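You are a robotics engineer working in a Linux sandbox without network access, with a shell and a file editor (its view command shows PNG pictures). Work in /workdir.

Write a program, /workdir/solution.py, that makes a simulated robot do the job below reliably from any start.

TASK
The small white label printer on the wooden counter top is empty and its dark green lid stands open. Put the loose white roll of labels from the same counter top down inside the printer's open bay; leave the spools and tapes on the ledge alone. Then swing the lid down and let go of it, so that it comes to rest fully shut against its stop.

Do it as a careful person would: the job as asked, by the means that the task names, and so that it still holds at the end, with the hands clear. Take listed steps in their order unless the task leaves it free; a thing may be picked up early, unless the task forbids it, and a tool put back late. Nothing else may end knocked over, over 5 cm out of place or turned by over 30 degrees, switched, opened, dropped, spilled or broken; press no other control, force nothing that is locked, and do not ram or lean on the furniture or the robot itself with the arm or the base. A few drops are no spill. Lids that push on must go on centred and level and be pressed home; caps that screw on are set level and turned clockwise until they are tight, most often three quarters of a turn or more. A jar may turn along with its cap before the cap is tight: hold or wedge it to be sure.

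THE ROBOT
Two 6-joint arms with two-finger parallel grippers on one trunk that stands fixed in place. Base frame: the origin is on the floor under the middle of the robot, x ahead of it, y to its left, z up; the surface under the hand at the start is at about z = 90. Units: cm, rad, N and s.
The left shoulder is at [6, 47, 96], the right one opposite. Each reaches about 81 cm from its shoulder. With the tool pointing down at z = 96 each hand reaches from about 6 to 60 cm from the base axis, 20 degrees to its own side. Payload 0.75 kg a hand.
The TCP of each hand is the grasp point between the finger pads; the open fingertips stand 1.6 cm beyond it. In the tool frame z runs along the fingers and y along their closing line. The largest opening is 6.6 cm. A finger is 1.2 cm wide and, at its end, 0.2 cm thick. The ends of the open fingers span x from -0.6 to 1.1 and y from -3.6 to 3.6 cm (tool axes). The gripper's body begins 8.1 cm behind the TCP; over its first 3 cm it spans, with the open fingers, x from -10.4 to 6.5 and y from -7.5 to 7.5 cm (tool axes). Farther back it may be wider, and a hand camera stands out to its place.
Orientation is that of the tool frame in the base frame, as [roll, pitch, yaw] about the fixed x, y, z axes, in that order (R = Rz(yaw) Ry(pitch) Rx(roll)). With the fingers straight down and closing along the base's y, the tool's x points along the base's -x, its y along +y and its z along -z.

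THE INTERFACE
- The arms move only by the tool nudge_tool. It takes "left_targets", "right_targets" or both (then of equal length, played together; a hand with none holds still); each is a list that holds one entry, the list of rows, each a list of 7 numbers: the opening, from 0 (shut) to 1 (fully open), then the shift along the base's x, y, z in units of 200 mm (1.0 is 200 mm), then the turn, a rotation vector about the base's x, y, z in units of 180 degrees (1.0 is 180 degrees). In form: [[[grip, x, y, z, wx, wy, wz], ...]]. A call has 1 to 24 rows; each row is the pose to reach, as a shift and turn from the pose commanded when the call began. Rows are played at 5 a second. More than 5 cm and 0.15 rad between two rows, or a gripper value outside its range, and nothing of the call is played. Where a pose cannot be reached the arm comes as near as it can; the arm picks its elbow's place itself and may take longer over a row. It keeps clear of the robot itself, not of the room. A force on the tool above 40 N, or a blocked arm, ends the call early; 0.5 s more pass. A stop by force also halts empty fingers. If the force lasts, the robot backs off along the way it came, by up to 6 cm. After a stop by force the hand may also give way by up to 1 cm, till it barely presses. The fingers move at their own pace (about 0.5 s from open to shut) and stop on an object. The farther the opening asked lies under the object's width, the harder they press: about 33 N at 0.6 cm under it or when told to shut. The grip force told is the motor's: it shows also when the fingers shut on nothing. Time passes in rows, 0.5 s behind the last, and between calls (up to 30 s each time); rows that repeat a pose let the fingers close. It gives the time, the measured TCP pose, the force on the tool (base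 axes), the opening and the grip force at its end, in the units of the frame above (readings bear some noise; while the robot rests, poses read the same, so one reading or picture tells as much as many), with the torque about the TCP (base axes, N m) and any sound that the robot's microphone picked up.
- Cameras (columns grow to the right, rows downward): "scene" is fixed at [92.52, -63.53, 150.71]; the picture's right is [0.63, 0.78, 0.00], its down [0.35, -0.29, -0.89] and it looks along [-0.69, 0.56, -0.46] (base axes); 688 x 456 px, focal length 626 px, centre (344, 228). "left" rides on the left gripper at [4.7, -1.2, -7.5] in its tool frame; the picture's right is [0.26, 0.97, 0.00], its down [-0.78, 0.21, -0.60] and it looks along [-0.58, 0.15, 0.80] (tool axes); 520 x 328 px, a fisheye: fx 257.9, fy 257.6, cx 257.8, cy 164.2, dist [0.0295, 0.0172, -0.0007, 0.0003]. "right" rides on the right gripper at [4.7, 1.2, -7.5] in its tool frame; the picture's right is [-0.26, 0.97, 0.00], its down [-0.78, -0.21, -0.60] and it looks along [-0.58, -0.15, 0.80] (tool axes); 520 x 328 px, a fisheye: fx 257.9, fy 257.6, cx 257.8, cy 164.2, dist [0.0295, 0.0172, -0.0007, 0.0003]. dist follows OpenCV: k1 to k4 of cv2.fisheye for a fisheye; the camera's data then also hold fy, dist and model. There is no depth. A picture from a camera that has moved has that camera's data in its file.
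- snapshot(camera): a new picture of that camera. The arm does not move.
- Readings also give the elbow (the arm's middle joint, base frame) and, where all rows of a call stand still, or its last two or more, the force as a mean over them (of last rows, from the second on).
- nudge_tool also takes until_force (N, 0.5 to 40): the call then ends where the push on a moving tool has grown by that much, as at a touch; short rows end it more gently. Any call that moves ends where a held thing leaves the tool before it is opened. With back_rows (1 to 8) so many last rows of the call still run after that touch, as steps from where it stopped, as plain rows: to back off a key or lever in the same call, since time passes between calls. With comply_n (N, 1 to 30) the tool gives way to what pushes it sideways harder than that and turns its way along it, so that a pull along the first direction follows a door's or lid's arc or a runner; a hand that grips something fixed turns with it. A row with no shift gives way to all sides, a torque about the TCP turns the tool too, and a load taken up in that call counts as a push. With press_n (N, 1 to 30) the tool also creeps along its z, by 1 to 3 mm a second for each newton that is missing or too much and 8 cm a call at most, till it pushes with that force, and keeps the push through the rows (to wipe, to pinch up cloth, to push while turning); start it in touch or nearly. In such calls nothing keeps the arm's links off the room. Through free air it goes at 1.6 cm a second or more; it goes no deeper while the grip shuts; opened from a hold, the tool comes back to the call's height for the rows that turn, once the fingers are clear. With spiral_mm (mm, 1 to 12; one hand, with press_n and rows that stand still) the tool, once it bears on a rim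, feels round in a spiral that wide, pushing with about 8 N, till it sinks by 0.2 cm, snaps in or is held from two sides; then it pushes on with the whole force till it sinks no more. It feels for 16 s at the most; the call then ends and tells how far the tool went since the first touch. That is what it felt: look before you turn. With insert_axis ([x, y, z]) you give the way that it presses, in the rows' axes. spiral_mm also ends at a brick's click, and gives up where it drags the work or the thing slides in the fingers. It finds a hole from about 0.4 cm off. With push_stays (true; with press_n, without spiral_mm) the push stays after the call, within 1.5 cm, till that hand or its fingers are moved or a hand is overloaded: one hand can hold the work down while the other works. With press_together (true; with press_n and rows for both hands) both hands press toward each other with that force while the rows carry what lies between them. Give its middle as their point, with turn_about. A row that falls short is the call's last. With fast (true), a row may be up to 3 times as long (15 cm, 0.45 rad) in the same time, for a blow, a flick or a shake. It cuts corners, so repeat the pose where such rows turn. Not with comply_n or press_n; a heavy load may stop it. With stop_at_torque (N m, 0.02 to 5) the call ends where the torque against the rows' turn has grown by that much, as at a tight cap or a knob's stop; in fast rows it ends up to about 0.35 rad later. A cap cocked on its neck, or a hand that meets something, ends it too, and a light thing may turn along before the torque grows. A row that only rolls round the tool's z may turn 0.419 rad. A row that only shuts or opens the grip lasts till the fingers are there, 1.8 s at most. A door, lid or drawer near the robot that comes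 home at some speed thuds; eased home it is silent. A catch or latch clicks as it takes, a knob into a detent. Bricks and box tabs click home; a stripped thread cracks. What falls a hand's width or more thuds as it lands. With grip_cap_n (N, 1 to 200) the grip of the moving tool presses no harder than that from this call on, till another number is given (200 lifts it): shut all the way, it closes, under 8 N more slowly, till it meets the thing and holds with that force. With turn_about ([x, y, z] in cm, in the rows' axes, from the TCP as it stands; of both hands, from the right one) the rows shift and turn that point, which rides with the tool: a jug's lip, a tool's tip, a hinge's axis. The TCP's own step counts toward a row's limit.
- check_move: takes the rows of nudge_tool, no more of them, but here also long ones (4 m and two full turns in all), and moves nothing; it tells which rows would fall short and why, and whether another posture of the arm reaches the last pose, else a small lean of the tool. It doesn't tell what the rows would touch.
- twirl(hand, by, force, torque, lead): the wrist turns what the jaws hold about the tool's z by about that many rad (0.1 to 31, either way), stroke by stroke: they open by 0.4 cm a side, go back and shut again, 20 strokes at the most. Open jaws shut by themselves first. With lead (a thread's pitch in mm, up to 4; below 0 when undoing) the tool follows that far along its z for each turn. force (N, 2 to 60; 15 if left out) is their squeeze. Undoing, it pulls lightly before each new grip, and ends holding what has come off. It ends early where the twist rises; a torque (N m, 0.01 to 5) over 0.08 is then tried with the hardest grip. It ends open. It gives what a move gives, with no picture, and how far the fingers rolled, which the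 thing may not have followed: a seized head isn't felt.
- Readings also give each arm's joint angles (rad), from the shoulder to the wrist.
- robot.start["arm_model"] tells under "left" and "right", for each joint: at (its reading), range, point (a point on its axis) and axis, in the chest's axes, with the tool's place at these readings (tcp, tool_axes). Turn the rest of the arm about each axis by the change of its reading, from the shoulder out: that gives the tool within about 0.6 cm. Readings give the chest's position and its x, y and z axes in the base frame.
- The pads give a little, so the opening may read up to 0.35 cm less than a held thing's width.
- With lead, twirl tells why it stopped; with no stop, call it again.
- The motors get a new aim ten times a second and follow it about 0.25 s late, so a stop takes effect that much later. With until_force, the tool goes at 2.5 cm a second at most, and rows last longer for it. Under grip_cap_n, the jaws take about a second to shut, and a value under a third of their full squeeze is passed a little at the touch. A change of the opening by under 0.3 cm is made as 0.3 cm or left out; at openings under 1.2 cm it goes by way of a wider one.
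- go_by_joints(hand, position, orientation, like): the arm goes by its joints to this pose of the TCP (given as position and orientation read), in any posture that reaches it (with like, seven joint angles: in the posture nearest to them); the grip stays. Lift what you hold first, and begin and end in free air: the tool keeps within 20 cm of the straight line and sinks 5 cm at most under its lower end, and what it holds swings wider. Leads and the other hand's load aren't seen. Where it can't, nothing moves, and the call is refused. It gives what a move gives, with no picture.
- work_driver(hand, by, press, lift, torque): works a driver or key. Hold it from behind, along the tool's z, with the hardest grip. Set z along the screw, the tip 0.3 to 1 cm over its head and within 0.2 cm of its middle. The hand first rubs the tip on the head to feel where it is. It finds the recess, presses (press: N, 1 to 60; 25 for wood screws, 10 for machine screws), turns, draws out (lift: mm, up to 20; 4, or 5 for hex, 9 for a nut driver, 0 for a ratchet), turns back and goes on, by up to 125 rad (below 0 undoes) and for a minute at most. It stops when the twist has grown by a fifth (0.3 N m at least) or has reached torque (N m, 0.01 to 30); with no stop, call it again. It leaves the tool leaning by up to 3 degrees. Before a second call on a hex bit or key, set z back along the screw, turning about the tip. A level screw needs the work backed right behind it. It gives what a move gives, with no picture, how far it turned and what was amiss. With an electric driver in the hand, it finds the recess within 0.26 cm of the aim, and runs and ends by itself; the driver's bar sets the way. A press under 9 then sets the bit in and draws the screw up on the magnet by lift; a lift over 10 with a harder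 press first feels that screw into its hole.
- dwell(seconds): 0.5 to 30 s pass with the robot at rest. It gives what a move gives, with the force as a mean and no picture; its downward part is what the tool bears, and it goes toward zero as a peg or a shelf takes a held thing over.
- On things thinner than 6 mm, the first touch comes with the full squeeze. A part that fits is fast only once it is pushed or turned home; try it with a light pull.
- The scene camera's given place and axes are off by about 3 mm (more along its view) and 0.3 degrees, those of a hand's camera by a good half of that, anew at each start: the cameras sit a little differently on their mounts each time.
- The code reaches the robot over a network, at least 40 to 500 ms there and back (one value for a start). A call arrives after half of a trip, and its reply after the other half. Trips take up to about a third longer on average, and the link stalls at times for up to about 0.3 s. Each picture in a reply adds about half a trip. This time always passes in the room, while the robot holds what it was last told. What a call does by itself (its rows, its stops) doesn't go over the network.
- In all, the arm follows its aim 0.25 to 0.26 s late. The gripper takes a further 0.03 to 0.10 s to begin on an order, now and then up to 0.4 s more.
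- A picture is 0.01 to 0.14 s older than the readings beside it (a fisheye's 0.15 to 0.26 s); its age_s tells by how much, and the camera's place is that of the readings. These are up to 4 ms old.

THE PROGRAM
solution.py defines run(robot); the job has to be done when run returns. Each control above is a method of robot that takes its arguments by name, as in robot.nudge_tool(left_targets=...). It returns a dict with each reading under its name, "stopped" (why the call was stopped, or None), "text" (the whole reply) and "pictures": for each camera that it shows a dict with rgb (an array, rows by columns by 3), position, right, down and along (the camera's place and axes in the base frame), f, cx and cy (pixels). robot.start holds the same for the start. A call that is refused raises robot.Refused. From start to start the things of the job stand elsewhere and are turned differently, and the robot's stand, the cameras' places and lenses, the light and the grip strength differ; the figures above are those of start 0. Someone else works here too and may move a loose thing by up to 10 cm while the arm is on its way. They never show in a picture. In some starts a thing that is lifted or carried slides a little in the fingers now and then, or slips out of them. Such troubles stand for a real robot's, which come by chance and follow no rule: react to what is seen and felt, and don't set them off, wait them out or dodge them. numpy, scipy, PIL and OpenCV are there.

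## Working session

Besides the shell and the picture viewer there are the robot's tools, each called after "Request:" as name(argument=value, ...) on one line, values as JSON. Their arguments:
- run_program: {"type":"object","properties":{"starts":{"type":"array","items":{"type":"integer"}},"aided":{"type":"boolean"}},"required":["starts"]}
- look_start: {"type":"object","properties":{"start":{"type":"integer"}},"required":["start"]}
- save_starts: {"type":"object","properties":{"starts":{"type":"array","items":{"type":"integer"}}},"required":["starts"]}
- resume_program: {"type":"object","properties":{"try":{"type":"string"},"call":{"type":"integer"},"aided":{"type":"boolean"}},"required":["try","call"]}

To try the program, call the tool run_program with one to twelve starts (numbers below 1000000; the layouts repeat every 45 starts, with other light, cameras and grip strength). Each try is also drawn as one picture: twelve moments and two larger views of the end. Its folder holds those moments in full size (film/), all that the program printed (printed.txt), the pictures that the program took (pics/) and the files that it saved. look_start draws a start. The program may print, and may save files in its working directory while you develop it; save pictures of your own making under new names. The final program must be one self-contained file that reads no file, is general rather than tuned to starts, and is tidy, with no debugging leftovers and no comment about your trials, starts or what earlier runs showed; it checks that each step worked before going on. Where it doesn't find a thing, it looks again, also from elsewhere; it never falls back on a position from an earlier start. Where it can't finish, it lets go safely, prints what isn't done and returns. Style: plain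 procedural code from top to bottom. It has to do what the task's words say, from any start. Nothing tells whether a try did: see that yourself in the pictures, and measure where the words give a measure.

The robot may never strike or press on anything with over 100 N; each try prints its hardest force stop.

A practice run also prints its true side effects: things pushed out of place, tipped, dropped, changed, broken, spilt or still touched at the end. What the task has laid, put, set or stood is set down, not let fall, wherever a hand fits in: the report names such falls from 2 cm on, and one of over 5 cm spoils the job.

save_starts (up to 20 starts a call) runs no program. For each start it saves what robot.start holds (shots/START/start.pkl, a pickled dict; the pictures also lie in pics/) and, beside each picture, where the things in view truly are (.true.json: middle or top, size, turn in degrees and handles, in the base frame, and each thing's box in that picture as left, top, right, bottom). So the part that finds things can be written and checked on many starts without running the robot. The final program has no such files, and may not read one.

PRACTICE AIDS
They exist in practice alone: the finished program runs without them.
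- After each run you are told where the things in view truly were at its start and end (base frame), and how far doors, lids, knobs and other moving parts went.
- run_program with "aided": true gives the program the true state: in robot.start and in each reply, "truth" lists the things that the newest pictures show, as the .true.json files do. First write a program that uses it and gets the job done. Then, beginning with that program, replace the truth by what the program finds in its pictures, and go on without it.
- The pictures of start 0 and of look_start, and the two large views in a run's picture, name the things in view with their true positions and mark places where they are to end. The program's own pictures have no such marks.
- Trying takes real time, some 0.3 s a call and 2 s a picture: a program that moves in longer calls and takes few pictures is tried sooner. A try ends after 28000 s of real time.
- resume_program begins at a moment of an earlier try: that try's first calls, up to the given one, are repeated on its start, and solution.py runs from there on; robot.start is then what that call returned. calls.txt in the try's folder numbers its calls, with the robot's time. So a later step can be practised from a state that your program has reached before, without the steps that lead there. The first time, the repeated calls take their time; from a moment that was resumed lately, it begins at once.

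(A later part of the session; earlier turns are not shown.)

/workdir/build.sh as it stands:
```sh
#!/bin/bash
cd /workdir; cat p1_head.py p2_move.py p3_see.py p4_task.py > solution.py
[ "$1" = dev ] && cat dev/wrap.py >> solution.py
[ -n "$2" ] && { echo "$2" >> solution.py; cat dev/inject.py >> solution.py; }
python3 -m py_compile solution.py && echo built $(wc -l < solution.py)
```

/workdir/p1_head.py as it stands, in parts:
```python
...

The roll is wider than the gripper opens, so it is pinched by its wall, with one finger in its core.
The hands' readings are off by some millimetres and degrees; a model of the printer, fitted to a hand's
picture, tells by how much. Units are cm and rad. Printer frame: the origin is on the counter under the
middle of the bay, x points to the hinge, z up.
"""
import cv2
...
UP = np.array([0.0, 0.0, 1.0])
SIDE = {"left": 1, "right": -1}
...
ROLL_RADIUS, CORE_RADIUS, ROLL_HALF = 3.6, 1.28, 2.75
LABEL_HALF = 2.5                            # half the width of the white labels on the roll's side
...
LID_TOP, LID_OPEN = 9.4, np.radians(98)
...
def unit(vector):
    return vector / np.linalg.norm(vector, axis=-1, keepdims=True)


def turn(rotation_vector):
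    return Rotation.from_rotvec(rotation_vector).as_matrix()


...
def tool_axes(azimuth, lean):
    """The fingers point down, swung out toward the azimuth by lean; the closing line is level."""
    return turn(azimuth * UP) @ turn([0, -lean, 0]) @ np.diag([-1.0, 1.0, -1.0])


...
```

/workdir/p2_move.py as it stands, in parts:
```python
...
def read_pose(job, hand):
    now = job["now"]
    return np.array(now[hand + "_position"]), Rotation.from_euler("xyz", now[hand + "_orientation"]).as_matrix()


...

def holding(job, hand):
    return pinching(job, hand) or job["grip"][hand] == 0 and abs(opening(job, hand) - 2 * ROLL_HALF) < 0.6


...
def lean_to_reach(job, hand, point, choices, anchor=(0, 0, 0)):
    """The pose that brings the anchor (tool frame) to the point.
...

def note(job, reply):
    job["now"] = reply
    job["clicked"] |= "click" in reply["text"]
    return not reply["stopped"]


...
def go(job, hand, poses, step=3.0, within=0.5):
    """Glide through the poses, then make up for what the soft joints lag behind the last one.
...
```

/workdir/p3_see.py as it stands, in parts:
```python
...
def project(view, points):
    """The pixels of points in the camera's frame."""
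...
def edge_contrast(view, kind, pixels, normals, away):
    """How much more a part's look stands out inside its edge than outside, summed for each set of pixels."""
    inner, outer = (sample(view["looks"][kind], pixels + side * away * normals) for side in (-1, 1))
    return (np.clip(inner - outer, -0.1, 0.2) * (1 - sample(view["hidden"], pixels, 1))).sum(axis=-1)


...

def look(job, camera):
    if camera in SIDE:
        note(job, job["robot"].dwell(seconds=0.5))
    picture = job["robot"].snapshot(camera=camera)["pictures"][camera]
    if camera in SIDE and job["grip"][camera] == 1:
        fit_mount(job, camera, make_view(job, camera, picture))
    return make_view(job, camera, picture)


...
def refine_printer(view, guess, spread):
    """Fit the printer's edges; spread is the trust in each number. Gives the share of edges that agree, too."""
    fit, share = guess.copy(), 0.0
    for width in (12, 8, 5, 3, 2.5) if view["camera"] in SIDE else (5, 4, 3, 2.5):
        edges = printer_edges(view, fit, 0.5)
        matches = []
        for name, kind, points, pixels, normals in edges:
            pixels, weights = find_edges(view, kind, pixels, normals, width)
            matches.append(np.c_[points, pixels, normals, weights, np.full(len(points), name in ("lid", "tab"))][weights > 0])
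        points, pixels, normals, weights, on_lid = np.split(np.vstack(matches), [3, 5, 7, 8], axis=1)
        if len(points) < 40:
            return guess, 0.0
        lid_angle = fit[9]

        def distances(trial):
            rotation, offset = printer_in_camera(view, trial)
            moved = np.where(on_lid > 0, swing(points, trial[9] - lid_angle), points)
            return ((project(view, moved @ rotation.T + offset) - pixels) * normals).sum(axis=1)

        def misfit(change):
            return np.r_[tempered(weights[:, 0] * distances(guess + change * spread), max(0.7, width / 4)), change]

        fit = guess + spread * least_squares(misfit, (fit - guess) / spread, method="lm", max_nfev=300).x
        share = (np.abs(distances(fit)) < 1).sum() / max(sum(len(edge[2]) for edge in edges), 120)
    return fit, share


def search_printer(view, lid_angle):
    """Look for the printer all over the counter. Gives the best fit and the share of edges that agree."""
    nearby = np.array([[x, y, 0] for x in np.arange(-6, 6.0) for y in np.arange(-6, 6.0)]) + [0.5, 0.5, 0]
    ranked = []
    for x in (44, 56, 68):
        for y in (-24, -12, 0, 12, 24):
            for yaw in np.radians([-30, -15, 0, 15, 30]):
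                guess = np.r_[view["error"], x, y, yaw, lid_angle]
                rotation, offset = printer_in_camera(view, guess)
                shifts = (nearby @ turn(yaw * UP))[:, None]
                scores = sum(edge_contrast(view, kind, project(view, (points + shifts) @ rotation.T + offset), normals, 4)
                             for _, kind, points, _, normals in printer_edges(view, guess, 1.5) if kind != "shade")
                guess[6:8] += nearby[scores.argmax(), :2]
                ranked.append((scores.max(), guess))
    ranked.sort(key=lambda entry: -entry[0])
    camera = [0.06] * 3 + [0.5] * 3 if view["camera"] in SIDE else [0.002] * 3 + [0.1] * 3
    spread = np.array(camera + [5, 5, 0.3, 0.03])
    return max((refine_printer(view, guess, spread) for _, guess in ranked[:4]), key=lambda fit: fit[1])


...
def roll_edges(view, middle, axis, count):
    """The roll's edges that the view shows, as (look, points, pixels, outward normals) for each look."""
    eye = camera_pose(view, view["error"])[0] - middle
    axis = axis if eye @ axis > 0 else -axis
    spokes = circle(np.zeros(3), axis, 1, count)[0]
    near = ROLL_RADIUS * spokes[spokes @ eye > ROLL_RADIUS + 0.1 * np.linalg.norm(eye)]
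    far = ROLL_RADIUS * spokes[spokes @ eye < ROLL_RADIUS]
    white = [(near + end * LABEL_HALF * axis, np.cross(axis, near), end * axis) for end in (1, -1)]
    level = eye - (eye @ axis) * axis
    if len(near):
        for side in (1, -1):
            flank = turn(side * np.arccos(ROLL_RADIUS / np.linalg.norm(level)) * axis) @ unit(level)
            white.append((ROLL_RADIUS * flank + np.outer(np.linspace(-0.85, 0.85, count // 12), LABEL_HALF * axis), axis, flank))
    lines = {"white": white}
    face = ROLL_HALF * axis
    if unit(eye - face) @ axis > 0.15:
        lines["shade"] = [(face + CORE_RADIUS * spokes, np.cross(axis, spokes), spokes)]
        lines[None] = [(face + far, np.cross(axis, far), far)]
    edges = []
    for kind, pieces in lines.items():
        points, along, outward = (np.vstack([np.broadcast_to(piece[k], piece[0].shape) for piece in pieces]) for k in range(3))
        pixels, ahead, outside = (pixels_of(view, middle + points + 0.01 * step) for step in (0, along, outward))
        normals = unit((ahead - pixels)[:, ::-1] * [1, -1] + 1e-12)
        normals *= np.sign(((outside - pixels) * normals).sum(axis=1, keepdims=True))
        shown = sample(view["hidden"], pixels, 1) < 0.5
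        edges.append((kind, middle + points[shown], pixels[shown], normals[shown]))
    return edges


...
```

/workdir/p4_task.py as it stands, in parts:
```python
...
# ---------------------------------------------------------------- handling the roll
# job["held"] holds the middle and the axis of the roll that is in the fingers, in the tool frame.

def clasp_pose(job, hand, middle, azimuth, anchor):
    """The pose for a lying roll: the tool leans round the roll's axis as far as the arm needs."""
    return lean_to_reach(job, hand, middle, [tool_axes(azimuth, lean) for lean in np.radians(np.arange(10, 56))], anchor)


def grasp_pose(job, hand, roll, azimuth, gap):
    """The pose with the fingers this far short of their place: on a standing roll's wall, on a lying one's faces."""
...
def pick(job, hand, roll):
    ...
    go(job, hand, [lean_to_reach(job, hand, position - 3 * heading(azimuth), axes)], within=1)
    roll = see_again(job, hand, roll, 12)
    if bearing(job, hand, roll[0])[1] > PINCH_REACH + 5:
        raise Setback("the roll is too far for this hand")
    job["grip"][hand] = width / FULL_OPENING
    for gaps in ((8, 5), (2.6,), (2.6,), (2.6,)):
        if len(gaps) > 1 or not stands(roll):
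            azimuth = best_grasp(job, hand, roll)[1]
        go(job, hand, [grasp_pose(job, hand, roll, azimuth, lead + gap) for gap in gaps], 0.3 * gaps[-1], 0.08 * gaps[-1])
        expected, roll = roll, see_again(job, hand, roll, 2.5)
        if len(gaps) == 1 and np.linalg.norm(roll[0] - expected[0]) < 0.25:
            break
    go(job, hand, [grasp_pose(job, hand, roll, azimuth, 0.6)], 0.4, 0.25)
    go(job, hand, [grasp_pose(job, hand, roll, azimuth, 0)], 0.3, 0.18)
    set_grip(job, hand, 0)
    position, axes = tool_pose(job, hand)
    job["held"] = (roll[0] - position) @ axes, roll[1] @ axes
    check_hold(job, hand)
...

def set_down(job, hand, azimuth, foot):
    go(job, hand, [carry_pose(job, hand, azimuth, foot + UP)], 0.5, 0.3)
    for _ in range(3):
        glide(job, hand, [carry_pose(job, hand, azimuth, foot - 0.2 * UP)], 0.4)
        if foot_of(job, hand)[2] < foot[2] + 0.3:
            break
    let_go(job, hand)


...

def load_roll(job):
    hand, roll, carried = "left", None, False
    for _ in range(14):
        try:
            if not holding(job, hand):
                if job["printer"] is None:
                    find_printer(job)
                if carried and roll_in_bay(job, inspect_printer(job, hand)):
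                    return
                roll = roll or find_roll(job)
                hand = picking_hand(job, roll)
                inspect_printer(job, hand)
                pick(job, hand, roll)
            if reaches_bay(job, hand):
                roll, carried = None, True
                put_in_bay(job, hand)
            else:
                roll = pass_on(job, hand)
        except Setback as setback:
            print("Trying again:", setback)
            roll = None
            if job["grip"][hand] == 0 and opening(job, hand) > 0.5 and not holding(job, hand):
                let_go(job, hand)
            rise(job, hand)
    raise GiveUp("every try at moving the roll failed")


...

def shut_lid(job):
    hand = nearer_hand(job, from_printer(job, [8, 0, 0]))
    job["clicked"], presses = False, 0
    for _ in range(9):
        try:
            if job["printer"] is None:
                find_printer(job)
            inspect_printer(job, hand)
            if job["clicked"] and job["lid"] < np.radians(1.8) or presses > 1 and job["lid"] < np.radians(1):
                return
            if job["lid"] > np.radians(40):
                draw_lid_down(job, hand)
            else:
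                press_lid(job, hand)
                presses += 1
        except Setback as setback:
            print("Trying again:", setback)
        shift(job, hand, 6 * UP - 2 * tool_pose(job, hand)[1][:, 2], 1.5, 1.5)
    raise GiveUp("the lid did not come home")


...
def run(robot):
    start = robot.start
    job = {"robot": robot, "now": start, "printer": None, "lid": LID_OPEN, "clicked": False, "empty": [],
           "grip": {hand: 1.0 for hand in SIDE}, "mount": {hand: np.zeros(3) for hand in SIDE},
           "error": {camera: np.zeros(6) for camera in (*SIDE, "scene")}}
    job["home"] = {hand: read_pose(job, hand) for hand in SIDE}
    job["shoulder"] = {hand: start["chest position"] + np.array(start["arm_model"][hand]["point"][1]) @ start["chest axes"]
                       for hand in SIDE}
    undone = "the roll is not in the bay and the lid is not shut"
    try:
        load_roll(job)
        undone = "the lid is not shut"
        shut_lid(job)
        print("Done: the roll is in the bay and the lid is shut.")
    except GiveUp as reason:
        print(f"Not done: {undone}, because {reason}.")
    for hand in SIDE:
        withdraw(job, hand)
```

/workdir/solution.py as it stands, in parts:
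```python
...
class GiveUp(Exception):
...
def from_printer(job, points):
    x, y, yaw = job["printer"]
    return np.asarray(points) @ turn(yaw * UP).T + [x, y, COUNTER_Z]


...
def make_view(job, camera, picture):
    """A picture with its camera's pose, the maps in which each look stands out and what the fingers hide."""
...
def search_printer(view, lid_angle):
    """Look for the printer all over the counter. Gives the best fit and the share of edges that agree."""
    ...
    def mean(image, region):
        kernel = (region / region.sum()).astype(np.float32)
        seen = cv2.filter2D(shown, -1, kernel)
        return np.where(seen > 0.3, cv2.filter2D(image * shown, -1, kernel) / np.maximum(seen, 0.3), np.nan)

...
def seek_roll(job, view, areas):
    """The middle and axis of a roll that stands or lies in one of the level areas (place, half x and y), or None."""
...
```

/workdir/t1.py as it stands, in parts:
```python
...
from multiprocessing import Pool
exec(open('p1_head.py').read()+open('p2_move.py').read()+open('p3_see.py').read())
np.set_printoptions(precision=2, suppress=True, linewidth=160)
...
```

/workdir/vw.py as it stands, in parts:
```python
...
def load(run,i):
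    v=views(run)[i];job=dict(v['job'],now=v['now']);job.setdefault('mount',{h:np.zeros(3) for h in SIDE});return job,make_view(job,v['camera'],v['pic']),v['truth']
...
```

```bash
cd /workdir && cp p1_head.py dev/p1_v3.py && cp p2_move.py dev/p2_v3.py && cp p3_see.py dev/p3_v3.py && cp p4_task.py dev/p4_v3.py && python3 - <<'E'
def sub(f,pairs):
    s=open(f).read()
    for a,b in pairs:
        assert s.count(a)==1,(f,a,s.count(a))
        s=s.replace(a,b)
    open(f,'w').write(s)

sub('p1_head.py',[('''The roll is wider than the gripper opens, so it is pinched by its wall, with one finger in its core.
The hands' readings are off by some millimetres and degrees; a model of the printer, fitted to a hand's
picture, tells by how much. Units are cm and rad. Printer frame: the origin is on the counter under the
middle of the bay, x points to the hinge, z up.
''','''A standing roll is wider than the gripper opens, so it is pinched by its wall, with one finger in its core;
a roll that has fallen over is clasped by its faces. Where the hand that takes it can't reach the bay, it
leaves the roll on the counter for the other hand. The lid is led down from the side, then pressed home.

The hands' readings are off by some millimetres and degrees; a model of the printer, fitted to a hand's
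picture, tells by how much. What has been learnt so far is kept in the dict "job".

Units are cm and rad. Printer frame: the origin is on the counter under the middle of the bay, x points to
the hinge, z up.
''')])

sub('p2_move.py',[
('''def holding(job, hand):
''','''def holding(job, hand):
    """Whether the shut fingers stand as far apart as the roll's wall or its two faces."""
'''),
('''def note(job, reply):
''','''def note(job, reply):
    """Keep a reply's readings and whether a click was heard. False if the call was stopped."""
'''),
])

sub('p3_see.py',[
('''            matches.append(np.c_[points, pixels, normals, weights, np.full(len(points), name in ("lid", "tab"))][weights > 0])
''','''            on_lid = np.full(len(points), name in ("lid", "tab"))
            matches.append(np.c_[points, pixels, normals, weights, on_lid][weights > 0])
'''),
('''                scores = sum(edge_contrast(view, kind, project(view, (points + shifts) @ rotation.T + offset), normals, 4)
''','''                scores = sum(edge_contrast(view, kind, project(view, points @ rotation.T + offsets), normals, 4)
'''),
('''                shifts = (nearby @ turn(yaw * UP))[:, None]
''','''                offsets = offset + (nearby @ turn(yaw * UP) @ rotation.T)[:, None]
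'''),
('''    if len(near):
        for side in (1, -1):
            flank = turn(side * np.arccos(ROLL_RADIUS / np.linalg.norm(level)) * axis) @ unit(level)
            white.append((ROLL_RADIUS * flank + np.outer(np.linspace(-0.85, 0.85, count // 12), LABEL_HALF * axis), axis, flank))
''','''    if len(near):
        lengthwise = np.outer(np.linspace(-0.85, 0.85, count // 12), LABEL_HALF * axis)
        for side in (1, -1):
            flank = turn(side * np.arccos(ROLL_RADIUS / np.linalg.norm(level)) * axis) @ unit(level)
            white.append((ROLL_RADIUS * flank + lengthwise, axis, flank))
'''),
('''        points, along, outward = (np.vstack([np.broadcast_to(piece[k], piece[0].shape) for piece in pieces]) for k in range(3))
''','''        points, along, outward = np.concatenate([np.broadcast_arrays(*piece) for piece in pieces], axis=1)
'''),
('''def look(job, camera):
''','''def look(job, camera):
    """A new view; a hand first comes to rest, since its pictures are older than its readings."""
'''),
])

sub('p4_task.py',[
('''    return lean_to_reach(job, hand, middle, [tool_axes(azimuth, lean) for lean in np.radians(np.arange(10, 56))], anchor)
''','''    choices = [tool_axes(azimuth, lean) for lean in np.radians(np.arange(10, 56))]
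    return lean_to_reach(job, hand, middle, choices, anchor)
'''),
('''        go(job, hand, [grasp_pose(job, hand, roll, azimuth, lead + gap) for gap in gaps], 0.3 * gaps[-1], 0.08 * gaps[-1])
''','''        poses = [grasp_pose(job, hand, roll, azimuth, lead + gap) for gap in gaps]
        go(job, hand, poses, 0.3 * gaps[-1], 0.08 * gaps[-1])
'''),
('''def set_down(job, hand, azimuth, foot):
''','''def set_down(job, hand, azimuth, foot):
    """Lower the roll slowly till it rests at the foot, and let go."""
'''),
('''def load_roll(job):
''','''def load_roll(job):
    """Take the roll and move it on till it is seen in the bay; after any setback, look afresh."""
'''),
('''def shut_lid(job):
''','''def shut_lid(job):
    """Draw the lid down and press it, till it is seen shut with the hand off it."""
'''),
('''    job = {"robot": robot, "now": start, "printer": None, "lid": LID_OPEN, "clicked": False, "empty": [],
           "grip": {hand: 1.0 for hand in SIDE}, "mount": {hand: np.zeros(3) for hand in SIDE},
           "error": {camera: np.zeros(6) for camera in (*SIDE, "scene")}}
    job["home"] = {hand: read_pose(job, hand) for hand in SIDE}
    job["shoulder"] = {hand: start["chest position"] + np.array(start["arm_model"][hand]["point"][1]) @ start["chest axes"]
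                       for hand in SIDE}
''','''    chest, chest_axes = np.array(start["chest position"]), np.array(start["chest axes"])
    job = {
        "robot": robot,
        "now": start,                                                 # the latest readings
        "shoulder": {hand: chest + start["arm_model"][hand]["point"][1] @ chest_axes for hand in SIDE},
        "grip": {hand: 1.0 for hand in SIDE},                         # as last asked
        "error": {camera: np.zeros(6) for camera in (*SIDE, "scene")},  # of the readings: turn, shift
        "mount": {hand: np.zeros(3) for hand in SIDE},                # a camera's shift on its hand
        "printer": None,                                              # x, y, yaw
        "lid": LID_OPEN,
        "clicked": False,
        "held": None,                                                 # the roll's middle and axis, tool frame
        "empty": [],                                                  # places where the roll was not to be had
    }
    job["home"] = {hand: read_pose(job, hand) for hand in SIDE}
'''),
('''# job["held"] holds the middle and the axis of the roll that is in the fingers, in the tool frame.
''','''# A roll is given by its middle and its axis.
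'''),
])
s=open('p4_task.py').read().split('\n')
i=s.index('    job = {')
for k in range(i,i+13):
    if '  # ' in s[k]:
        a,b=s[k].split('  # ');s[k]=a.rstrip().ljust(72)+'# '+b
open('p4_task.py','w').write('\n'.join(s))
E
./build.sh && awk 'length>120 {print FNR": "length}' solution.py; tail -42 solution.py; cat t1.py | head -30; cat t8.py | head -30
```

```text
built 1117

# ---------------------------------------------------------------- the job

def withdraw(job, hand):
    """Set down what the hand still holds and take it back to where it began."""
    for _ in range(3):
        try:
            if holding(job, hand) and job["printer"] is not None:
                pass_on(job, hand)
            return go_home(job, hand)
        except Setback as setback:
            print("Trying again:", setback)
    print(f"Not done: the {hand} hand is not back in its place.")


def run(robot):
    start = robot.start
    chest, chest_axes = np.array(start["chest position"]), np.array(start["chest axes"])
    job = {
        "robot": robot,
        "now": start,                                                   # the latest readings
        "shoulder": {hand: chest + start["arm_model"][hand]["point"][1] @ chest_axes for hand in SIDE},
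        "grip": {hand: 1.0 for hand in SIDE},                           # as last asked
        "error": {camera: np.zeros(6) for camera in (*SIDE, "scene")},  # of the readings: turn, shift
        "mount": {hand: np.zeros(3) for hand in SIDE},                  # a camera's shift on its hand
        "printer": None,                                                # x, y, yaw
        "lid": LID_OPEN,
        "clicked": False,
        "held": None,                                                   # the roll's middle and axis, tool frame
        "empty": [],                                                    # places where the roll was not to be had
    }
    job["home"] = {hand: read_pose(job, hand) for hand in SIDE}
    undone = "the roll is not in the bay and the lid is not shut"
    try:
        load_roll(job)
        undone = "the lid is not shut"
        shut_lid(job)
        print("Done: the roll is in the bay and the lid is shut.")
    except GiveUp as reason:
        print(f"Not done: {undone}, because {reason}.")
    for hand in SIDE:
        withdraw(job, hand)
import pickle,json,time,sys
from multiprocessing import Pool
exec(open('p1_head.py').read()+open('p2_move.py').read()+open('p3_see.py').read())
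np.set_printoptions(precision=2, suppress=True, linewidth=160)
def truth(s):
    T={}
    for c in ['scene','left','right']:
        for t in json.load(open(f'shots/{s%45}/pics/000_{c}.true.json'))['things']: T.setdefault(t['name'],t)
    return np.array(T['label printer lid']['pivot'][:2])-[6.2,0],np.array(T['label roll']['centre'])
def mkjob(r): return dict(now=r,mount={h:np.zeros(3) for h in SIDE},error={c:np.zeros(6) for c in('left','right','scene')},lid=LID_OPEN)
def one(s):
    d=pickle.load(open(f'shots/{s}/start.pkl','rb'));job=mkjob(d);b,c=truth(s);t=time.process_time()
    v=make_view(job,'scene',d['pictures']['scene']);g,q=search_printer(v,LID_OPEN);v['error']=g[:6];job['printer']=g[6:9]
    t1=time.process_time()
    f=seek_roll(job,v,from_printer(job,[-4,8,0]),(17,31));t2=time.process_time()
    L=lying_candidates(v,from_printer(job,[-4,8,0]),(17,31));F=[(fit_roll(v,*g_),g_) for g_ in L];t3=time.process_time()
    F=[(round(f_[0],2),to_printer(job,f_[1])) for f_,g_ in sorted(F,key=lambda e:-e[0][0]) if f_[2]@g_[1]>0.9 and np.linalg.norm(f_[1]-g_[0])<4][:2]
    return f"{s} {g[6:8]-b} {round(q,2)} rel {to_printer(job,c)} err {None if f is None else (f[0]-c,f[1][2].round(3))} t {t1-t:.1f} {t2-t1:.1f} {t3-t2:.1f} lying {F}"
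if __name__=='__main__':
    for r in Pool(4).imap(one,range(35)): print(r)
# roll_in_bay on every recorded close view of the printer
exec(open('vw.py').read())
import glob,os
from multiprocessing import Pool
def one(run):
    out=[]
    for i,w in enumerate(views(run)):
        h=w['camera']
        if w['job']['printer'] is None or h=='scene' or w['job']['grip'][h]!=1 or w['job']['lid']<1: continue
        job,v,T=load(run,i);p=to_printer(job,tool_pose(job,h)[0])
        if np.linalg.norm(p-[-8,5*SIDE[h],19])>3: continue
        f,s=register(job,v)
        if s<.42 or f[9]<1: continue
        v['error']=f[:6];t=T.get('label roll');inb=bool(t and np.abs(to_printer(job,t['centre'])-[0,0,4]).max()<3)
        r=roll_in_bay(job,v);out.append((inb,bool(r),bool(t and 30<t['tilt']<150),f'{run} {i}',r and fit_roll(v,*r)[0]))
    _C.clear();return out
R=sum(Pool(2).imap(one,[os.path.basename(d) for d in sorted(glob.glob(sys.argv[1]))]),[])
from collections import Counter
print(Counter(r[:3] for r in R));print([r for r in R if r[0]!=r[1]]);print(np.sort([r[4] for r in R if r[1]])[:12])
```

Request:
save_starts(starts=[90,92,94,96,98,100,102,104,106,108,110,112,114,116,118,120,122,124,136,138])

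```text
shots/90: start.pkl, pics/000_scene.true.json, pics/000_right.true.json, pics/000_left.true.json
shots/92: start.pkl, pics/000_scene.true.json, pics/000_right.true.json, pics/000_left.true.json
shots/94: start.pkl, pics/000_scene.true.json, pics/000_right.true.json, pics/000_left.true.json
shots/96: start.pkl, pics/000_scene.true.json, pics/000_right.true.json, pics/000_left.true.json
shots/98: start.pkl, pics/000_scene.true.json, pics/000_right.true.json, pics/000_left.true.json
shots/100: start.pkl, pics/000_scene.true.json, pics/000_right.true.json, pics/000_left.true.json
shots/102: start.pkl, pics/000_scene.true.json, pics/000_right.true.json, pics/000_left.true.json
shots/104: start.pkl, pics/000_scene.true.json, pics/000_right.true.json, pics/000_left.true.json
shots/106: start.pkl, pics/000_scene.true.json, pics/000_right.true.json, pics/000_left.true.json
shots/108: start.pkl, pics/000_scene.true.json, pics/000_right.true.json, pics/000_left.true.json
shots/110: start.pkl, pics/000_scene.true.json, pics/000_right.true.json, pics/000_left.true.json
shots/112: start.pkl, pics/000_scene.true.json, pics/000_right.true.json, pics/000_left.true.json
shots/114: start.pkl, pics/000_scene.true.json, pics/000_right.true.json, pics/000_left.true.json
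shots/116: start.pkl, pics/000_scene.true.json, pics/000_right.true.json, pics/000_left.true.json
shots/118: start.pkl, pics/000_scene.true.json, pics/000_right.true.json, pics/000_left.true.json
shots/120: start.pkl, pics/000_scene.true.json, pics/000_right.true.json, pics/000_left.true.json
shots/122: start.pkl, pics/000_scene.true.json, pics/000_right.true.json, pics/000_left.true.json
shots/124: start.pkl, pics/000_scene.true.json, pics/000_right.true.json, pics/000_left.true.json
shots/136: start.pkl, pics/000_scene.true.json, pics/000_right.true.json, pics/000_left.true.json
shots/138: start.pkl, pics/000_scene.true.json, pics/000_right.true.json, pics/000_left.true.json
```

Request:
save_starts(starts=[140,142,144,146,148,150,152,154,156,158,160,162,164,166,168,181,183,185,187,189])

```text
shots/140: start.pkl, pics/000_scene.true.json, pics/000_right.true.json, pics/000_left.true.json
shots/142: start.pkl, pics/000_scene.true.json, pics/000_right.true.json, pics/000_left.true.json
shots/144: start.pkl, pics/000_scene.true.json, pics/000_right.true.json, pics/000_left.true.json
shots/146: start.pkl, pics/000_scene.true.json, pics/000_right.true.json, pics/000_left.true.json
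shots/148: start.pkl, pics/000_scene.true.json, pics/000_right.true.json, pics/000_left.true.json
shots/150: start.pkl, pics/000_scene.true.json, pics/000_right.true.json, pics/000_left.true.json
shots/152: start.pkl, pics/000_scene.true.json, pics/000_right.true.json, pics/000_left.true.json
shots/154: start.pkl, pics/000_scene.true.json, pics/000_right.true.json, pics/000_left.true.json
shots/156: start.pkl, pics/000_scene.true.json, pics/000_right.true.json, pics/000_left.true.json
shots/158: start.pkl, pics/000_scene.true.json, pics/000_right.true.json, pics/000_left.true.json
shots/160: start.pkl, pics/000_scene.true.json, pics/000_right.true.json, pics/000_left.true.json
shots/162: start.pkl, pics/000_scene.true.json, pics/000_right.true.json, pics/000_left.true.json
shots/164: start.pkl, pics/000_scene.true.json, pics/000_right.true.json, pics/000_left.true.json
shots/166: start.pkl, pics/000_scene.true.json, pics/000_right.true.json, pics/000_left.true.json
shots/168: start.pkl, pics/000_scene.true.json, pics/000_right.true.json, pics/000_left.true.json
shots/181: start.pkl, pics/000_scene.true.json, pics/000_right.true.json, pics/000_left.true.json
shots/183: start.pkl, pics/000_scene.true.json, pics/000_right.true.json, pics/000_left.true.json
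shots/185: start.pkl, pics/000_scene.true.json, pics/000_right.true.json, pics/000_left.true.json
shots/187: start.pkl, pics/000_scene.true.json, pics/000_right.true.json, pics/000_left.true.json
shots/189: start.pkl, pics/000_scene.true.json, pics/000_right.true.json, pics/000_left.true.json
```

```bash
cd /workdir && cat > t10.py <<'E'
import pickle,json,time,sys,os
from multiprocessing import Pool
exec(open('solution.py').read())
np.set_printoptions(precision=1, suppress=True, linewidth=160)
def truth(s):
    T={}
    for c in ['scene','left','right']:
        for t in json.load(open(f'shots/{s}/pics/000_{c}.true.json'))['things']: T.setdefault(t['name'],t)
    return np.array(T['label printer lid']['pivot'][:2])-[6.2,0],np.array(T['label roll']['centre']) if 'label roll' in T else np.zeros(3)
def one(s):
    d=pickle.load(open(f'shots/{s}/start.pkl','rb'));b,c=truth(s)
    job=dict(now=d,mount={h:np.zeros(3) for h in SIDE},error={c:np.zeros(6) for c in('left','right','scene')},lid=LID_OPEN)
    v=make_view(job,'scene',d['pictures']['scene']);g,q=search_printer(v,LID_OPEN);v['error']=g[:6];job['printer']=g[6:9]
    areas = [(from_printer(job, place), half) for place, half in (((-4, 8, 0), (17, 31)), ((-2, 0, 8), (9, 7)), ((-13, 0, 3), (3, 6)))]
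    f=seek_roll(job,v,areas)
    return f"{s} {g[6:8]-b} {np.degrees(g[8]):.1f} q{q:.2f} {None if f is None else f[0]-c} m{d['pictures']['scene']['rgb'].mean():.0f}"
if __name__=='__main__':
    print(' | '.join(Pool(4).imap(one,[s for s in sorted(map(int,os.listdir('shots'))) if s>=45])))
E
time python3 t10.py
```

```text
90 [ 0.7 -0.4] 0.5 q0.64 [ 0.4 -0.6  0. ] m112 | 92 [0.1 0.4] 0.5 q0.80 [0.  0.4 0. ] m98 | 94 [ 0.9 -0.1] 0.1 q0.69 None m90 | 96 [1.1 0.2] 1.0 q0.81 [0.8 0.2 0.1] m116 | 98 [1.  0.3] 0.6 q0.69 [0.7 0.1 0. ] m95 | 100 [0.9 0.1] 0.8 q0.79 [ 0.7 -0.   0. ] m116 | 102 [ 0.3 -0.1] 0.8 q0.80 [ 0.1 -0.1  0.1] m97 | 104 [ 0.8 -0.5] 0.2 q0.72 [ 0.7 -0.4  0.1] m89 | 106 [1.5 0.7] 0.9 q0.77 [ 1.2  0.3 -0. ] m103 | 108 [-0.1  0.1] 0.5 q0.68 None m82 | 110 [-0.   0.2] 0.5 q0.71 [-0.4  0.4  0. ] m101 | 112 [ 0.4 -0.6] 0.2 q0.74 [ 0.4 -0.8  0.1] m121 | 114 [1.6 1.3] -0.5 q0.47 [1.6 0.7 0. ] m126 | 116 [ 0.6 -0.1] 0.4 q0.58 [ 0.3 -0.2  0.1] m99 | 118 [0.6 0.2] 0.5 q0.73 [ 0.3 -0.1  0. ] m99 | 120 [ 0.4 -0.6] 0.3 q0.79 [ 0.3 -0.5  0.1] m99 | 122 [0.6 0.3] 0.6 q0.76 [0.5 0.1 0. ] m97 | 124 [0.1 1.1] 0.7 q0.70 [0.1 0.8 0.1] m88 | 136 [1.4 1.1] 0.6 q0.49 [1.1 0.9 0. ] m104 | 138 [-0.2 -0.2] 0.6 q0.66 [-0.5 -0.3  0. ] m103 | 140 [ 0.4 -0.1] 1.0 q0.26 [ 0.1 -0.2  0.1] m116 | 142 [0. 0.] 0.6 q0.70 [-0.1 -0.1  0. ] m125 | 144 [0.6 0.3] 0.3 q0.66 [0.5 0.3 0. ] m111 | 146 [-0.3 -0.3] 0.5 q0.54 None m121 | 148 [ 0.4 -0.3] 0.8 q0.66 [ 0.2 -0.3  0. ] m102 | 150 [2.5 2.1] 0.8 q0.36 [2.1 1.4 0. ] m103 | 152 [ 0.7 -0.5] -0.1 q0.61 [ 0.6 -0.5  0.1] m108 | 154 [ 0.8 -0.1] 1.1 q0.81 [ 0.4 -0.2  0. ] m92 | 156 [0.8 0.5] 0.6 q0.61 [0.8 0.5 0.1] m96 | 158 [ 0.6 -0.7] 0.8 q0.83 [ 0.3 -0.5  0.1] m109 | 160 [ 0.8 -0.5] 0.8 q0.71 [ 0.7 -0.5  0. ] m99 | 162 [ 0.8 -0.1] 1.0 q0.75 [ 0.6 -0.3  0.1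] m100 | 164 [ 0.5 -0.3] 0.0 q0.75 None m79 | 166 [ 0.6 -0.7] 0.5 q0.77 [ 0.4 -0.8  0. ] m99 | 168 [-0.  -0.3] 0.4 q0.51 [-0.3 -0.3  0. ] m93 | 181 [-0.  -0.3] 0.8 q0.74 [-0.  -0.3  0.1] m121 | 183 [0.1 0.5] 0.6 q0.73 [0.1 0.5 0.1] m86 | 185 [ 0.5 -0.6] 0.1 q0.67 [ 0.5 -0.8  0. ] m93 | 187 [0.5 0.2] 0.7 q0.75 [0.4 0.1 0.1] m77 | 189 [0.7 0.4] 0.7 q0.54 [0.5 0.2 0. ] m112
real	0m23.380s
user	0m45.056s
sys	0m0.418s
```

```bash
cd /workdir && python3 - <<'E'
from PIL import Image,ImageDraw
import json
S=[94,108,146,164,140,150]
W=Image.new('RGB',(3*520,2*400))
for k,s in enumerate(S):
    im=Image.open(f'shots/{s}/pics/000_scene.png').convert('RGB')
    T={t['name']:t for t in json.load(open(f'shots/{s}/pics/000_scene.true.json'))['things']}
    b=T['label printer lid']['box'];cx,cy=(b[0]+b[2])//2+40,b[3]+20
    im=im.crop((cx-130,cy-100,cx+130,cy+100)).resize((520,400),Image.LANCZOS);ImageDraw.Draw(im).text((4,4),str(s),fill='yellow')
    W.paste(im,(k%3*520,k//3*400))
W.save('m_fail.png')
E
```

```text
(no output)
```

View /workdir/m_fail.png

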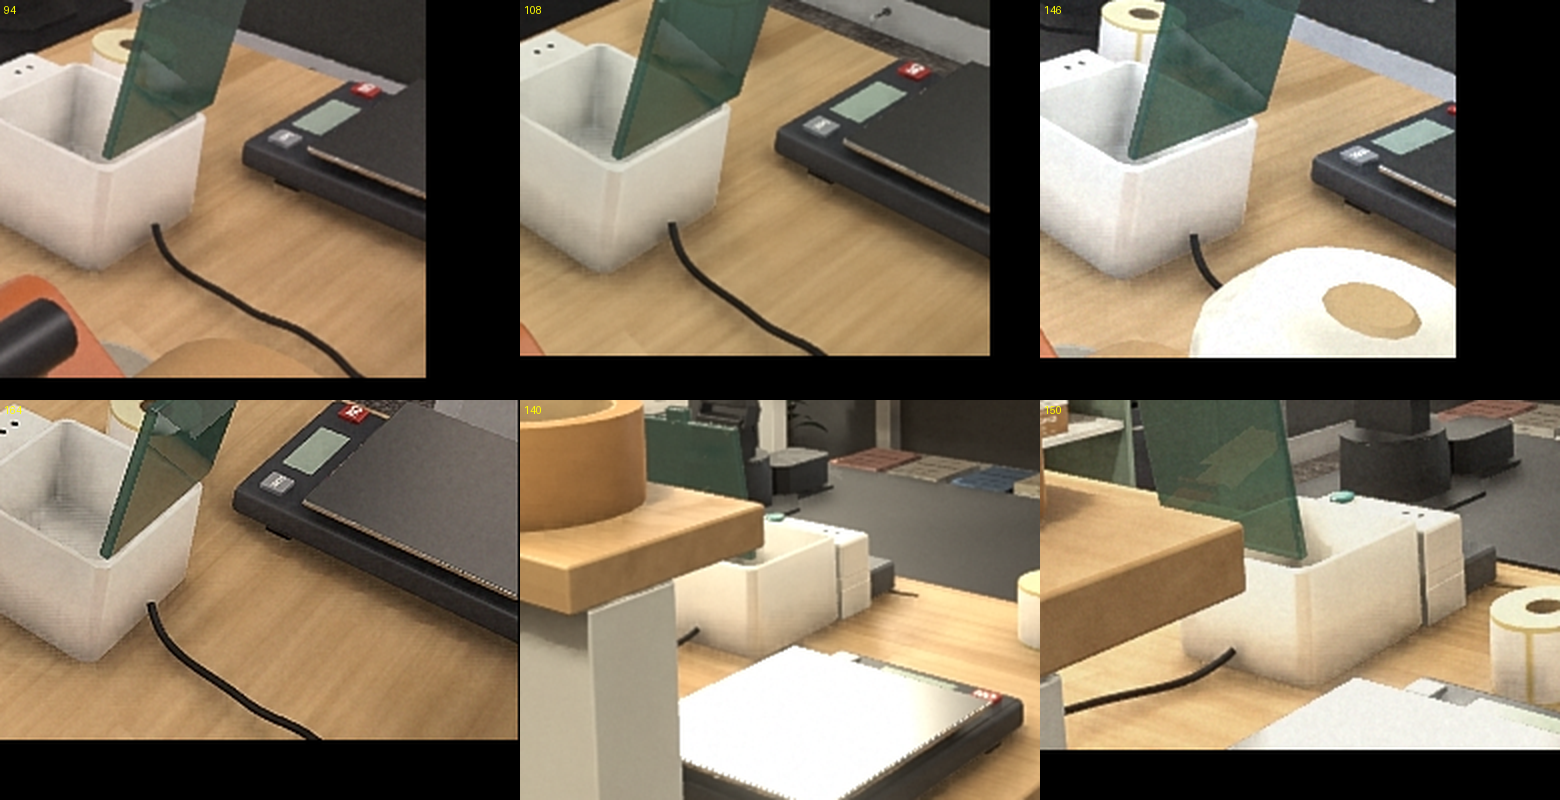

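```bash
cd /workdir && ./build.sh dev
```

```text
built 1200
```

Request:
run_program(starts=[94,108,140,150,146], aided=true)

```text
start 94: the program ran to its end; ended at 184 s after 123 calls; force stops 0; side effects: none; picture: runs/024_start94/film.png
truly, at the start (base frame, cm): label roll middle [39.8, 25.7, 92.7], turned 48.0 degrees; label printer lid middle [55.0, 7.0, 105.4], turned to 97.9 degrees (shut 0.0, open 100.0); expired card middle [36.0, -39.0, 90.0], turned -78.0 degrees; impulse sealer power switch middle [45.5, -52.0, 92.5], slid to -0.0 (shut 0.0, open 1.4); sealer arm middle [61.3, -54.0, 105.3], turned to -0.0 degrees (shut 0.0, open 24.0); label button middle [39.8, 2.9, 98.1], slid to -0.0 (shut 0.0, open 0.2); card sleeve middle [42.8, -69.0, 90.1], turned -87.0 degrees; label printer middle [43.3, 7.0, 94.4], turned -90.0 degrees; impulse sealer middle [62.0, -54.0, 95.5], turned -90.0 degrees; scale tare button middle [55.0, 24.2, 93.1], slid to -0.0 (shut 0.0, open 0.2); length of twine middle [31.8, -3.9, 90.2]; scale on button middle [55.0, 37.8, 93.1], slid to -0.0 (shut 0.0, open 0.2)
truly, at the end (base frame, cm): label printer lid middle [48.2, 7.0, 99.0], turned to -0.0 degrees (shut 0.0, open 100.0); expired card middle [36.0, -39.0, 90.0], turned -78.0 degrees; impulse sealer power switch middle [45.5, -52.0, 92.5], slid to -0.0 (shut 0.0, open 1.4); sealer arm middle [61.3, -54.0, 105.3], turned to -0.0 degrees (shut 0.0, open 24.0); label button middle [39.8, 3.0, 98.0], slid to -0.0 (shut 0.0, open 0.2); card sleeve middle [42.8, -69.0, 90.1], turned -87.0 degrees; label printer middle [43.3, 7.0, 94.4], turned -90.0 degrees; impulse sealer middle [62.0, -54.0, 95.5], turned -90.0 degrees; scale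 tare button middle [55.0, 24.2, 93.1], slid to -0.0 (shut 0.0, open 0.2); length of twine middle [31.8, -3.9, 90.2]; scale on button middle [55.0, 37.8, 93.1], slid to -0.0 (shut 0.0, open 0.2)
truly, parts that move: label printer lid turns from 0 (shut) to 100 (open) degrees: 97.9 at the start, -0 to 97.9 on the way, -0 at the end; impulse sealer power switch slides from 0 (shut) to 14 (open) mm: -0 at the start, -0 to -0 on the way, -0 at the end; sealer arm turns from 0 (shut) to 24 (open) degrees: -0 at the start, -0 to -0 on the way, -0 at the end; label button slides from 0 (shut) to 2 (open) mm: -0 at the start, -0 to -0 on the way, -0 at the end; scale tare button slides from 0 (shut) to 2 (open) mm: -0 at the start, -0 to -0 on the way, -0 at the end; scale on button slides from 0 (shut) to 2 (open) mm: -0 at the start, -0 to -0 on the way, -0 at the end; scale pan slides from 0 (shut) to 13 (open) mm: 0.1 at the start, 0.1 to 0.1 on the way, 0.1 at the end; top card drawer slides from 0 (shut) to 390 (open) mm: 0 at the start, 0 to 0 on the way, 0 at the end
Trying again: the roll is not where it was
Done: the roll is in the bay and the lid is shut.

start 108: the program ran to its end; ended at 220 s after 139 calls; force stops 0; side effects: none; picture: runs/024_start108/film.png
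truly, at the start (base frame, cm): label roll middle [43.3, 24.4, 92.7], turned 155.0 degrees; label printer lid middle [60.0, -3.0, 105.4], turned to 97.9 degrees (shut 0.0, open 100.0); expired card middle [41.0, -49.0, 90.0], turned -78.0 degrees; impulse sealer power switch middle [50.5, -62.0, 92.5], slid to -0.0 (shut 0.0, open 1.4); sealer arm middle [66.3, -64.0, 105.3], turned to -0.0 degrees (shut 0.0, open 24.0); scale on button middle [60.0, 27.8, 93.1], slid to -0.0 (shut 0.0, open 0.2); length of twine middle [36.8, -13.9, 90.2]; card sleeve middle [47.8, -79.0, 90.1], turned -87.0 degrees
truly, at the end (base frame, cm): label roll middle [52.8, -3.5, 94.1], turned 100.0 degrees; label printer lid middle [53.2, -3.0, 99.0], turned to -0.0 degrees (shut 0.0, open 100.0); expired card middle [41.0, -49.0, 90.0], turned -78.0 degrees; impulse sealer power switch middle [50.5, -62.0, 92.5], slid to -0.0 (shut 0.0, open 1.4); sealer arm middle [66.3, -64.0, 105.3], turned to -0.0 degrees (shut 0.0, open 24.0); scale on button middle [60.0, 27.8, 93.1], slid to -0.0 (shut 0.0, open 0.2); length of twine middle [36.8, -13.9, 90.2]; card sleeve middle [47.8, -79.0, 90.1], turned -87.0 degrees
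truly, parts that move: label printer lid turns from 0 (shut) to 100 (open) degrees: 97.9 at the start, -0 to 97.9 on the way, -0 at the end; impulse sealer power switch slides from 0 (shut) to 14 (open) mm: -0 at the start, -0 to -0 on the way, -0 at the end; sealer arm turns from 0 (shut) to 24 (open) degrees: -0 at the start, -0 to -0 on the way, -0 at the end; scale on button slides from 0 (shut) to 2 (open) mm: -0 at the start, -0 to -0 on the way, -0 at the end; scale tare button slides from 0 (shut) to 2 (open) mm: -0 at the start, -0 to -0 on the way, -0 at the end; label button slides from 0 (shut) to 2 (open) mm: -0 at the start, -0 to -0 on the way, -0 at the end; top card drawer slides from 0 (shut) to 390 (open) mm: 0 at the start, 0 to 0 on the way, 0 at the end; scale pan slides from 0 (shut) to 13 (open) mm: 0.1 at the start, 0.1 to 0.1 on the way, 0.1 at the end
Done: the roll is in the bay and the lid is shut.

start 140: the program ran to its end; ended at 158 s after 115 calls; force stops 0; side effects: none; picture: runs/024_start140/film.png
truly, at the start (base frame, cm): label roll middle [39.5, 27.5, 92.7], turned 31.0 degrees; label printer lid middle [60.0, 2.0, 105.4], turned to 97.9 degrees (shut 0.0, open 100.0); expired card middle [41.0, -44.0, 90.0], turned -78.0 degrees; impulse sealer power switch middle [50.5, -57.0, 92.5], slid to -0.0 (shut 0.0, open 1.4); sealer arm middle [66.3, -59.0, 105.3], turned to -0.0 degrees (shut 0.0, open 24.0); scale on button middle [60.0, 32.8, 93.1], slid to -0.0 (shut 0.0, open 0.2); card sleeve middle [47.8, -74.0, 90.1], turned -87.0 degrees
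truly, at the end (base frame, cm): label printer lid middle [53.2, 2.0, 99.0], turned to -0.0 degrees (shut 0.0, open 100.0); expired card middle [41.0, -44.0, 90.0], turned -78.0 degrees; impulse sealer power switch middle [50.5, -57.0, 92.5], slid to -0.0 (shut 0.0, open 1.4); sealer arm middle [66.3, -59.0, 105.3], turned to -0.0 degrees (shut 0.0, open 24.0); scale on button middle [60.0, 32.8, 93.1], slid to -0.0 (shut 0.0, open 0.2); card sleeve middle [47.8, -74.0, 90.1], turned -87.0 degrees
truly, parts that move: label printer lid turns from 0 (shut) to 100 (open) degrees: 97.9 at the start, -0 to 97.9 on the way, -0 at the end; impulse sealer power switch slides from 0 (shut) to 14 (open) mm: -0 at the start, -0 to -0 on the way, -0 at the end; sealer arm turns from 0 (shut) to 24 (open) degrees: -0 at the start, -0 to -0 on the way, -0 at the end; scale on button slides from 0 (shut) to 2 (open) mm: -0 at the start, -0 to -0 on the way, -0 at the end; scale tare button slides from 0 (shut) to 2 (open) mm: -0 at the start, -0 to -0 on the way, -0 at the end; label button slides from 0 (shut) to 2 (open) mm: -0 at the start, -0 to -0 on the way, -0 at the end; top card drawer slides from 0 (shut) to 390 (open) mm: 0 at the start, 0 to 0 on the way, 0 at the end; scale pan slides from 0 (shut) to 13 (open) mm: 0.1 at the start, 0.1 to 0.1 on the way, 0.1 at the end
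Trying again: the roll is not where it was
Done: the roll is in the bay and the lid is shut.

start 150: the program ran to its end; ended at 217 s after 140 calls; force stops 0; side effects: none; picture: runs/024_start150/film.png
truly, at the start (base frame, cm): label roll middle [50.4, 6.4, 92.7], turned 109.0 degrees; label printer lid middle [60.0, -13.0, 105.4], turned to 97.9 degrees (shut 0.0, open 100.0); expired card middle [41.0, -59.0, 90.0], turned -78.0 degrees; length of twine middle [36.8, -23.9, 90.2]; label button middle [44.8, -17.1, 98.1], slid to -0.0 (shut 0.0, open 0.2); impulse sealer power switch middle [50.5, -72.0, 92.5], slid to -0.0 (shut 0.0, open 1.4); label printer middle [48.3, -13.0, 94.4], turned -90.0 degrees
truly, at the end (base frame, cm): label roll middle [52.8, -13.6, 94.1], turned 68.0 degrees; label printer lid middle [53.2, -13.0, 99.0], turned to -0.0 degrees (shut 0.0, open 100.0); expired card middle [41.0, -59.0, 90.0], turned -78.0 degrees; length of twine middle [36.8, -23.9, 90.2]; label button middle [44.8, -17.1, 98.1], slid to -0.0 (shut 0.0, open 0.2)
truly, parts that move: label printer lid turns from 0 (shut) to 100 (open) degrees: 97.9 at the start, -0 to 97.9 on the way, -0 at the end; label button slides from 0 (shut) to 2 (open) mm: -0 at the start, -0 to -0 on the way, -0 at the end; impulse sealer power switch slides from 0 (shut) to 14 (open) mm: -0 at the start, -0 to -0 on the way, -0 at the end; scale on button slides from 0 (shut) to 2 (open) mm: -0 at the start, -0 to -0 on the way, -0 at the end; scale tare button slides from 0 (shut) to 2 (open) mm: -0 at the start, -0 to -0 on the way, -0 at the end; top card drawer slides from 0 (shut) to 390 (open) mm: 0 at the start, 0 to 0 on the way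, 0 at the end; scale pan slides from 0 (shut) to 13 (open) mm: 0.1 at the start, 0.1 to 0.1 on the way, 0.1 at the end; second card drawer slides from 0 (shut) to 390 (open) mm: 0 at the start, 0 to 0 on the way, 0 at the end
Done: the roll is in the bay and the lid is shut.

start 146: the program ran to its end; ended at 125 s after 88 calls; force stops 0; side effects: none; picture: runs/024_start146/film.png
truly, at the start (base frame, cm): label roll middle [31.7, 26.9, 92.7], turned -53.0 degrees; label roll bay top [48.2, 7.0, 91.3], turned -90.0 degrees; label printer lid middle [55.0, 7.0, 105.4], turned to 97.9 degrees (shut 0.0, open 100.0); expired card middle [36.0, -39.0, 90.0], turned -78.0 degrees; impulse sealer power switch middle [45.5, -52.0, 92.5], slid to -0.0 (shut 0.0, open 1.4); sealer arm middle [61.3, -54.0, 105.3], turned to -0.0 degrees (shut 0.0, open 24.0); scale on button middle [55.0, 37.8, 93.1], slid to -0.0 (shut 0.0, open 0.2); card sleeve middle [42.8, -69.0, 90.1], turned -87.0 degrees; impulse sealer middle [62.0, -54.0, 95.5], turned -90.0 degrees; scale tare button middle [55.0, 24.2, 93.1], slid to -0.0 (shut 0.0, open 0.2); tape lever middle [72.0, -33.3, 107.0], turned to -0.0 degrees (shut 0.0, open 65.0)
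truly, at the end (base frame, cm): label roll bay top [48.3, 7.0, 91.3], turned -90.0 degrees; label printer lid middle [48.2, 7.0, 99.0], turned to -0.0 degrees (shut 0.0, open 100.0); expired card middle [36.0, -39.0, 90.0], turned -78.0 degrees; impulse sealer power switch middle [45.5, -52.0, 92.5], slid to -0.0 (shut 0.0, open 1.4); sealer arm middle [61.3, -54.0, 105.3], turned to -0.0 degrees (shut 0.0, open 24.0); scale on button middle [55.0, 37.8, 93.1], slid to -0.0 (shut 0.0, open 0.2); card sleeve middle [42.8, -69.0, 90.1], turned -87.0 degrees; impulse sealer middle [62.0, -54.0, 95.5], turned -90.0 degrees; scale tare button middle [55.0, 24.2, 93.1], slid to -0.0 (shut 0.0, open 0.2); tape lever middle [72.0, -33.3, 107.0], turned to -0.0 degrees (shut 0.0, open 65.0)
truly, parts that move: label printer lid turns from 0 (shut) to 100 (open) degrees: 97.9 at the start, -0 to 97.9 on the way, -0 at the end; impulse sealer power switch slides from 0 (shut) to 14 (open) mm: -0 at the start, -0 to -0 on the way, -0 at the end; sealer arm turns from 0 (shut) to 24 (open) degrees: -0 at the start, -0 to -0 on the way, -0 at the end; scale on button slides from 0 (shut) to 2 (open) mm: -0 at the start, -0 to -0 on the way, -0 at the end; scale tare button slides from 0 (shut) to 2 (open) mm: -0 at the start, -0 to -0 on the way, -0 at the end; tape lever turns from 0 (shut) to 65 (open) degrees: -0 at the start, -0 to -0 on the way, -0 at the end; label button slides from 0 (shut) to 2 (open) mm: -0 at the start, -0 to -0 on the way, -0 at the end; scale pan slides from 0 (shut) to 13 (open) mm: 0.1 at the start, 0.1 to 0.1 on the way, 0.1 at the end
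Done: the roll is in the bay and the lid is shut.
```

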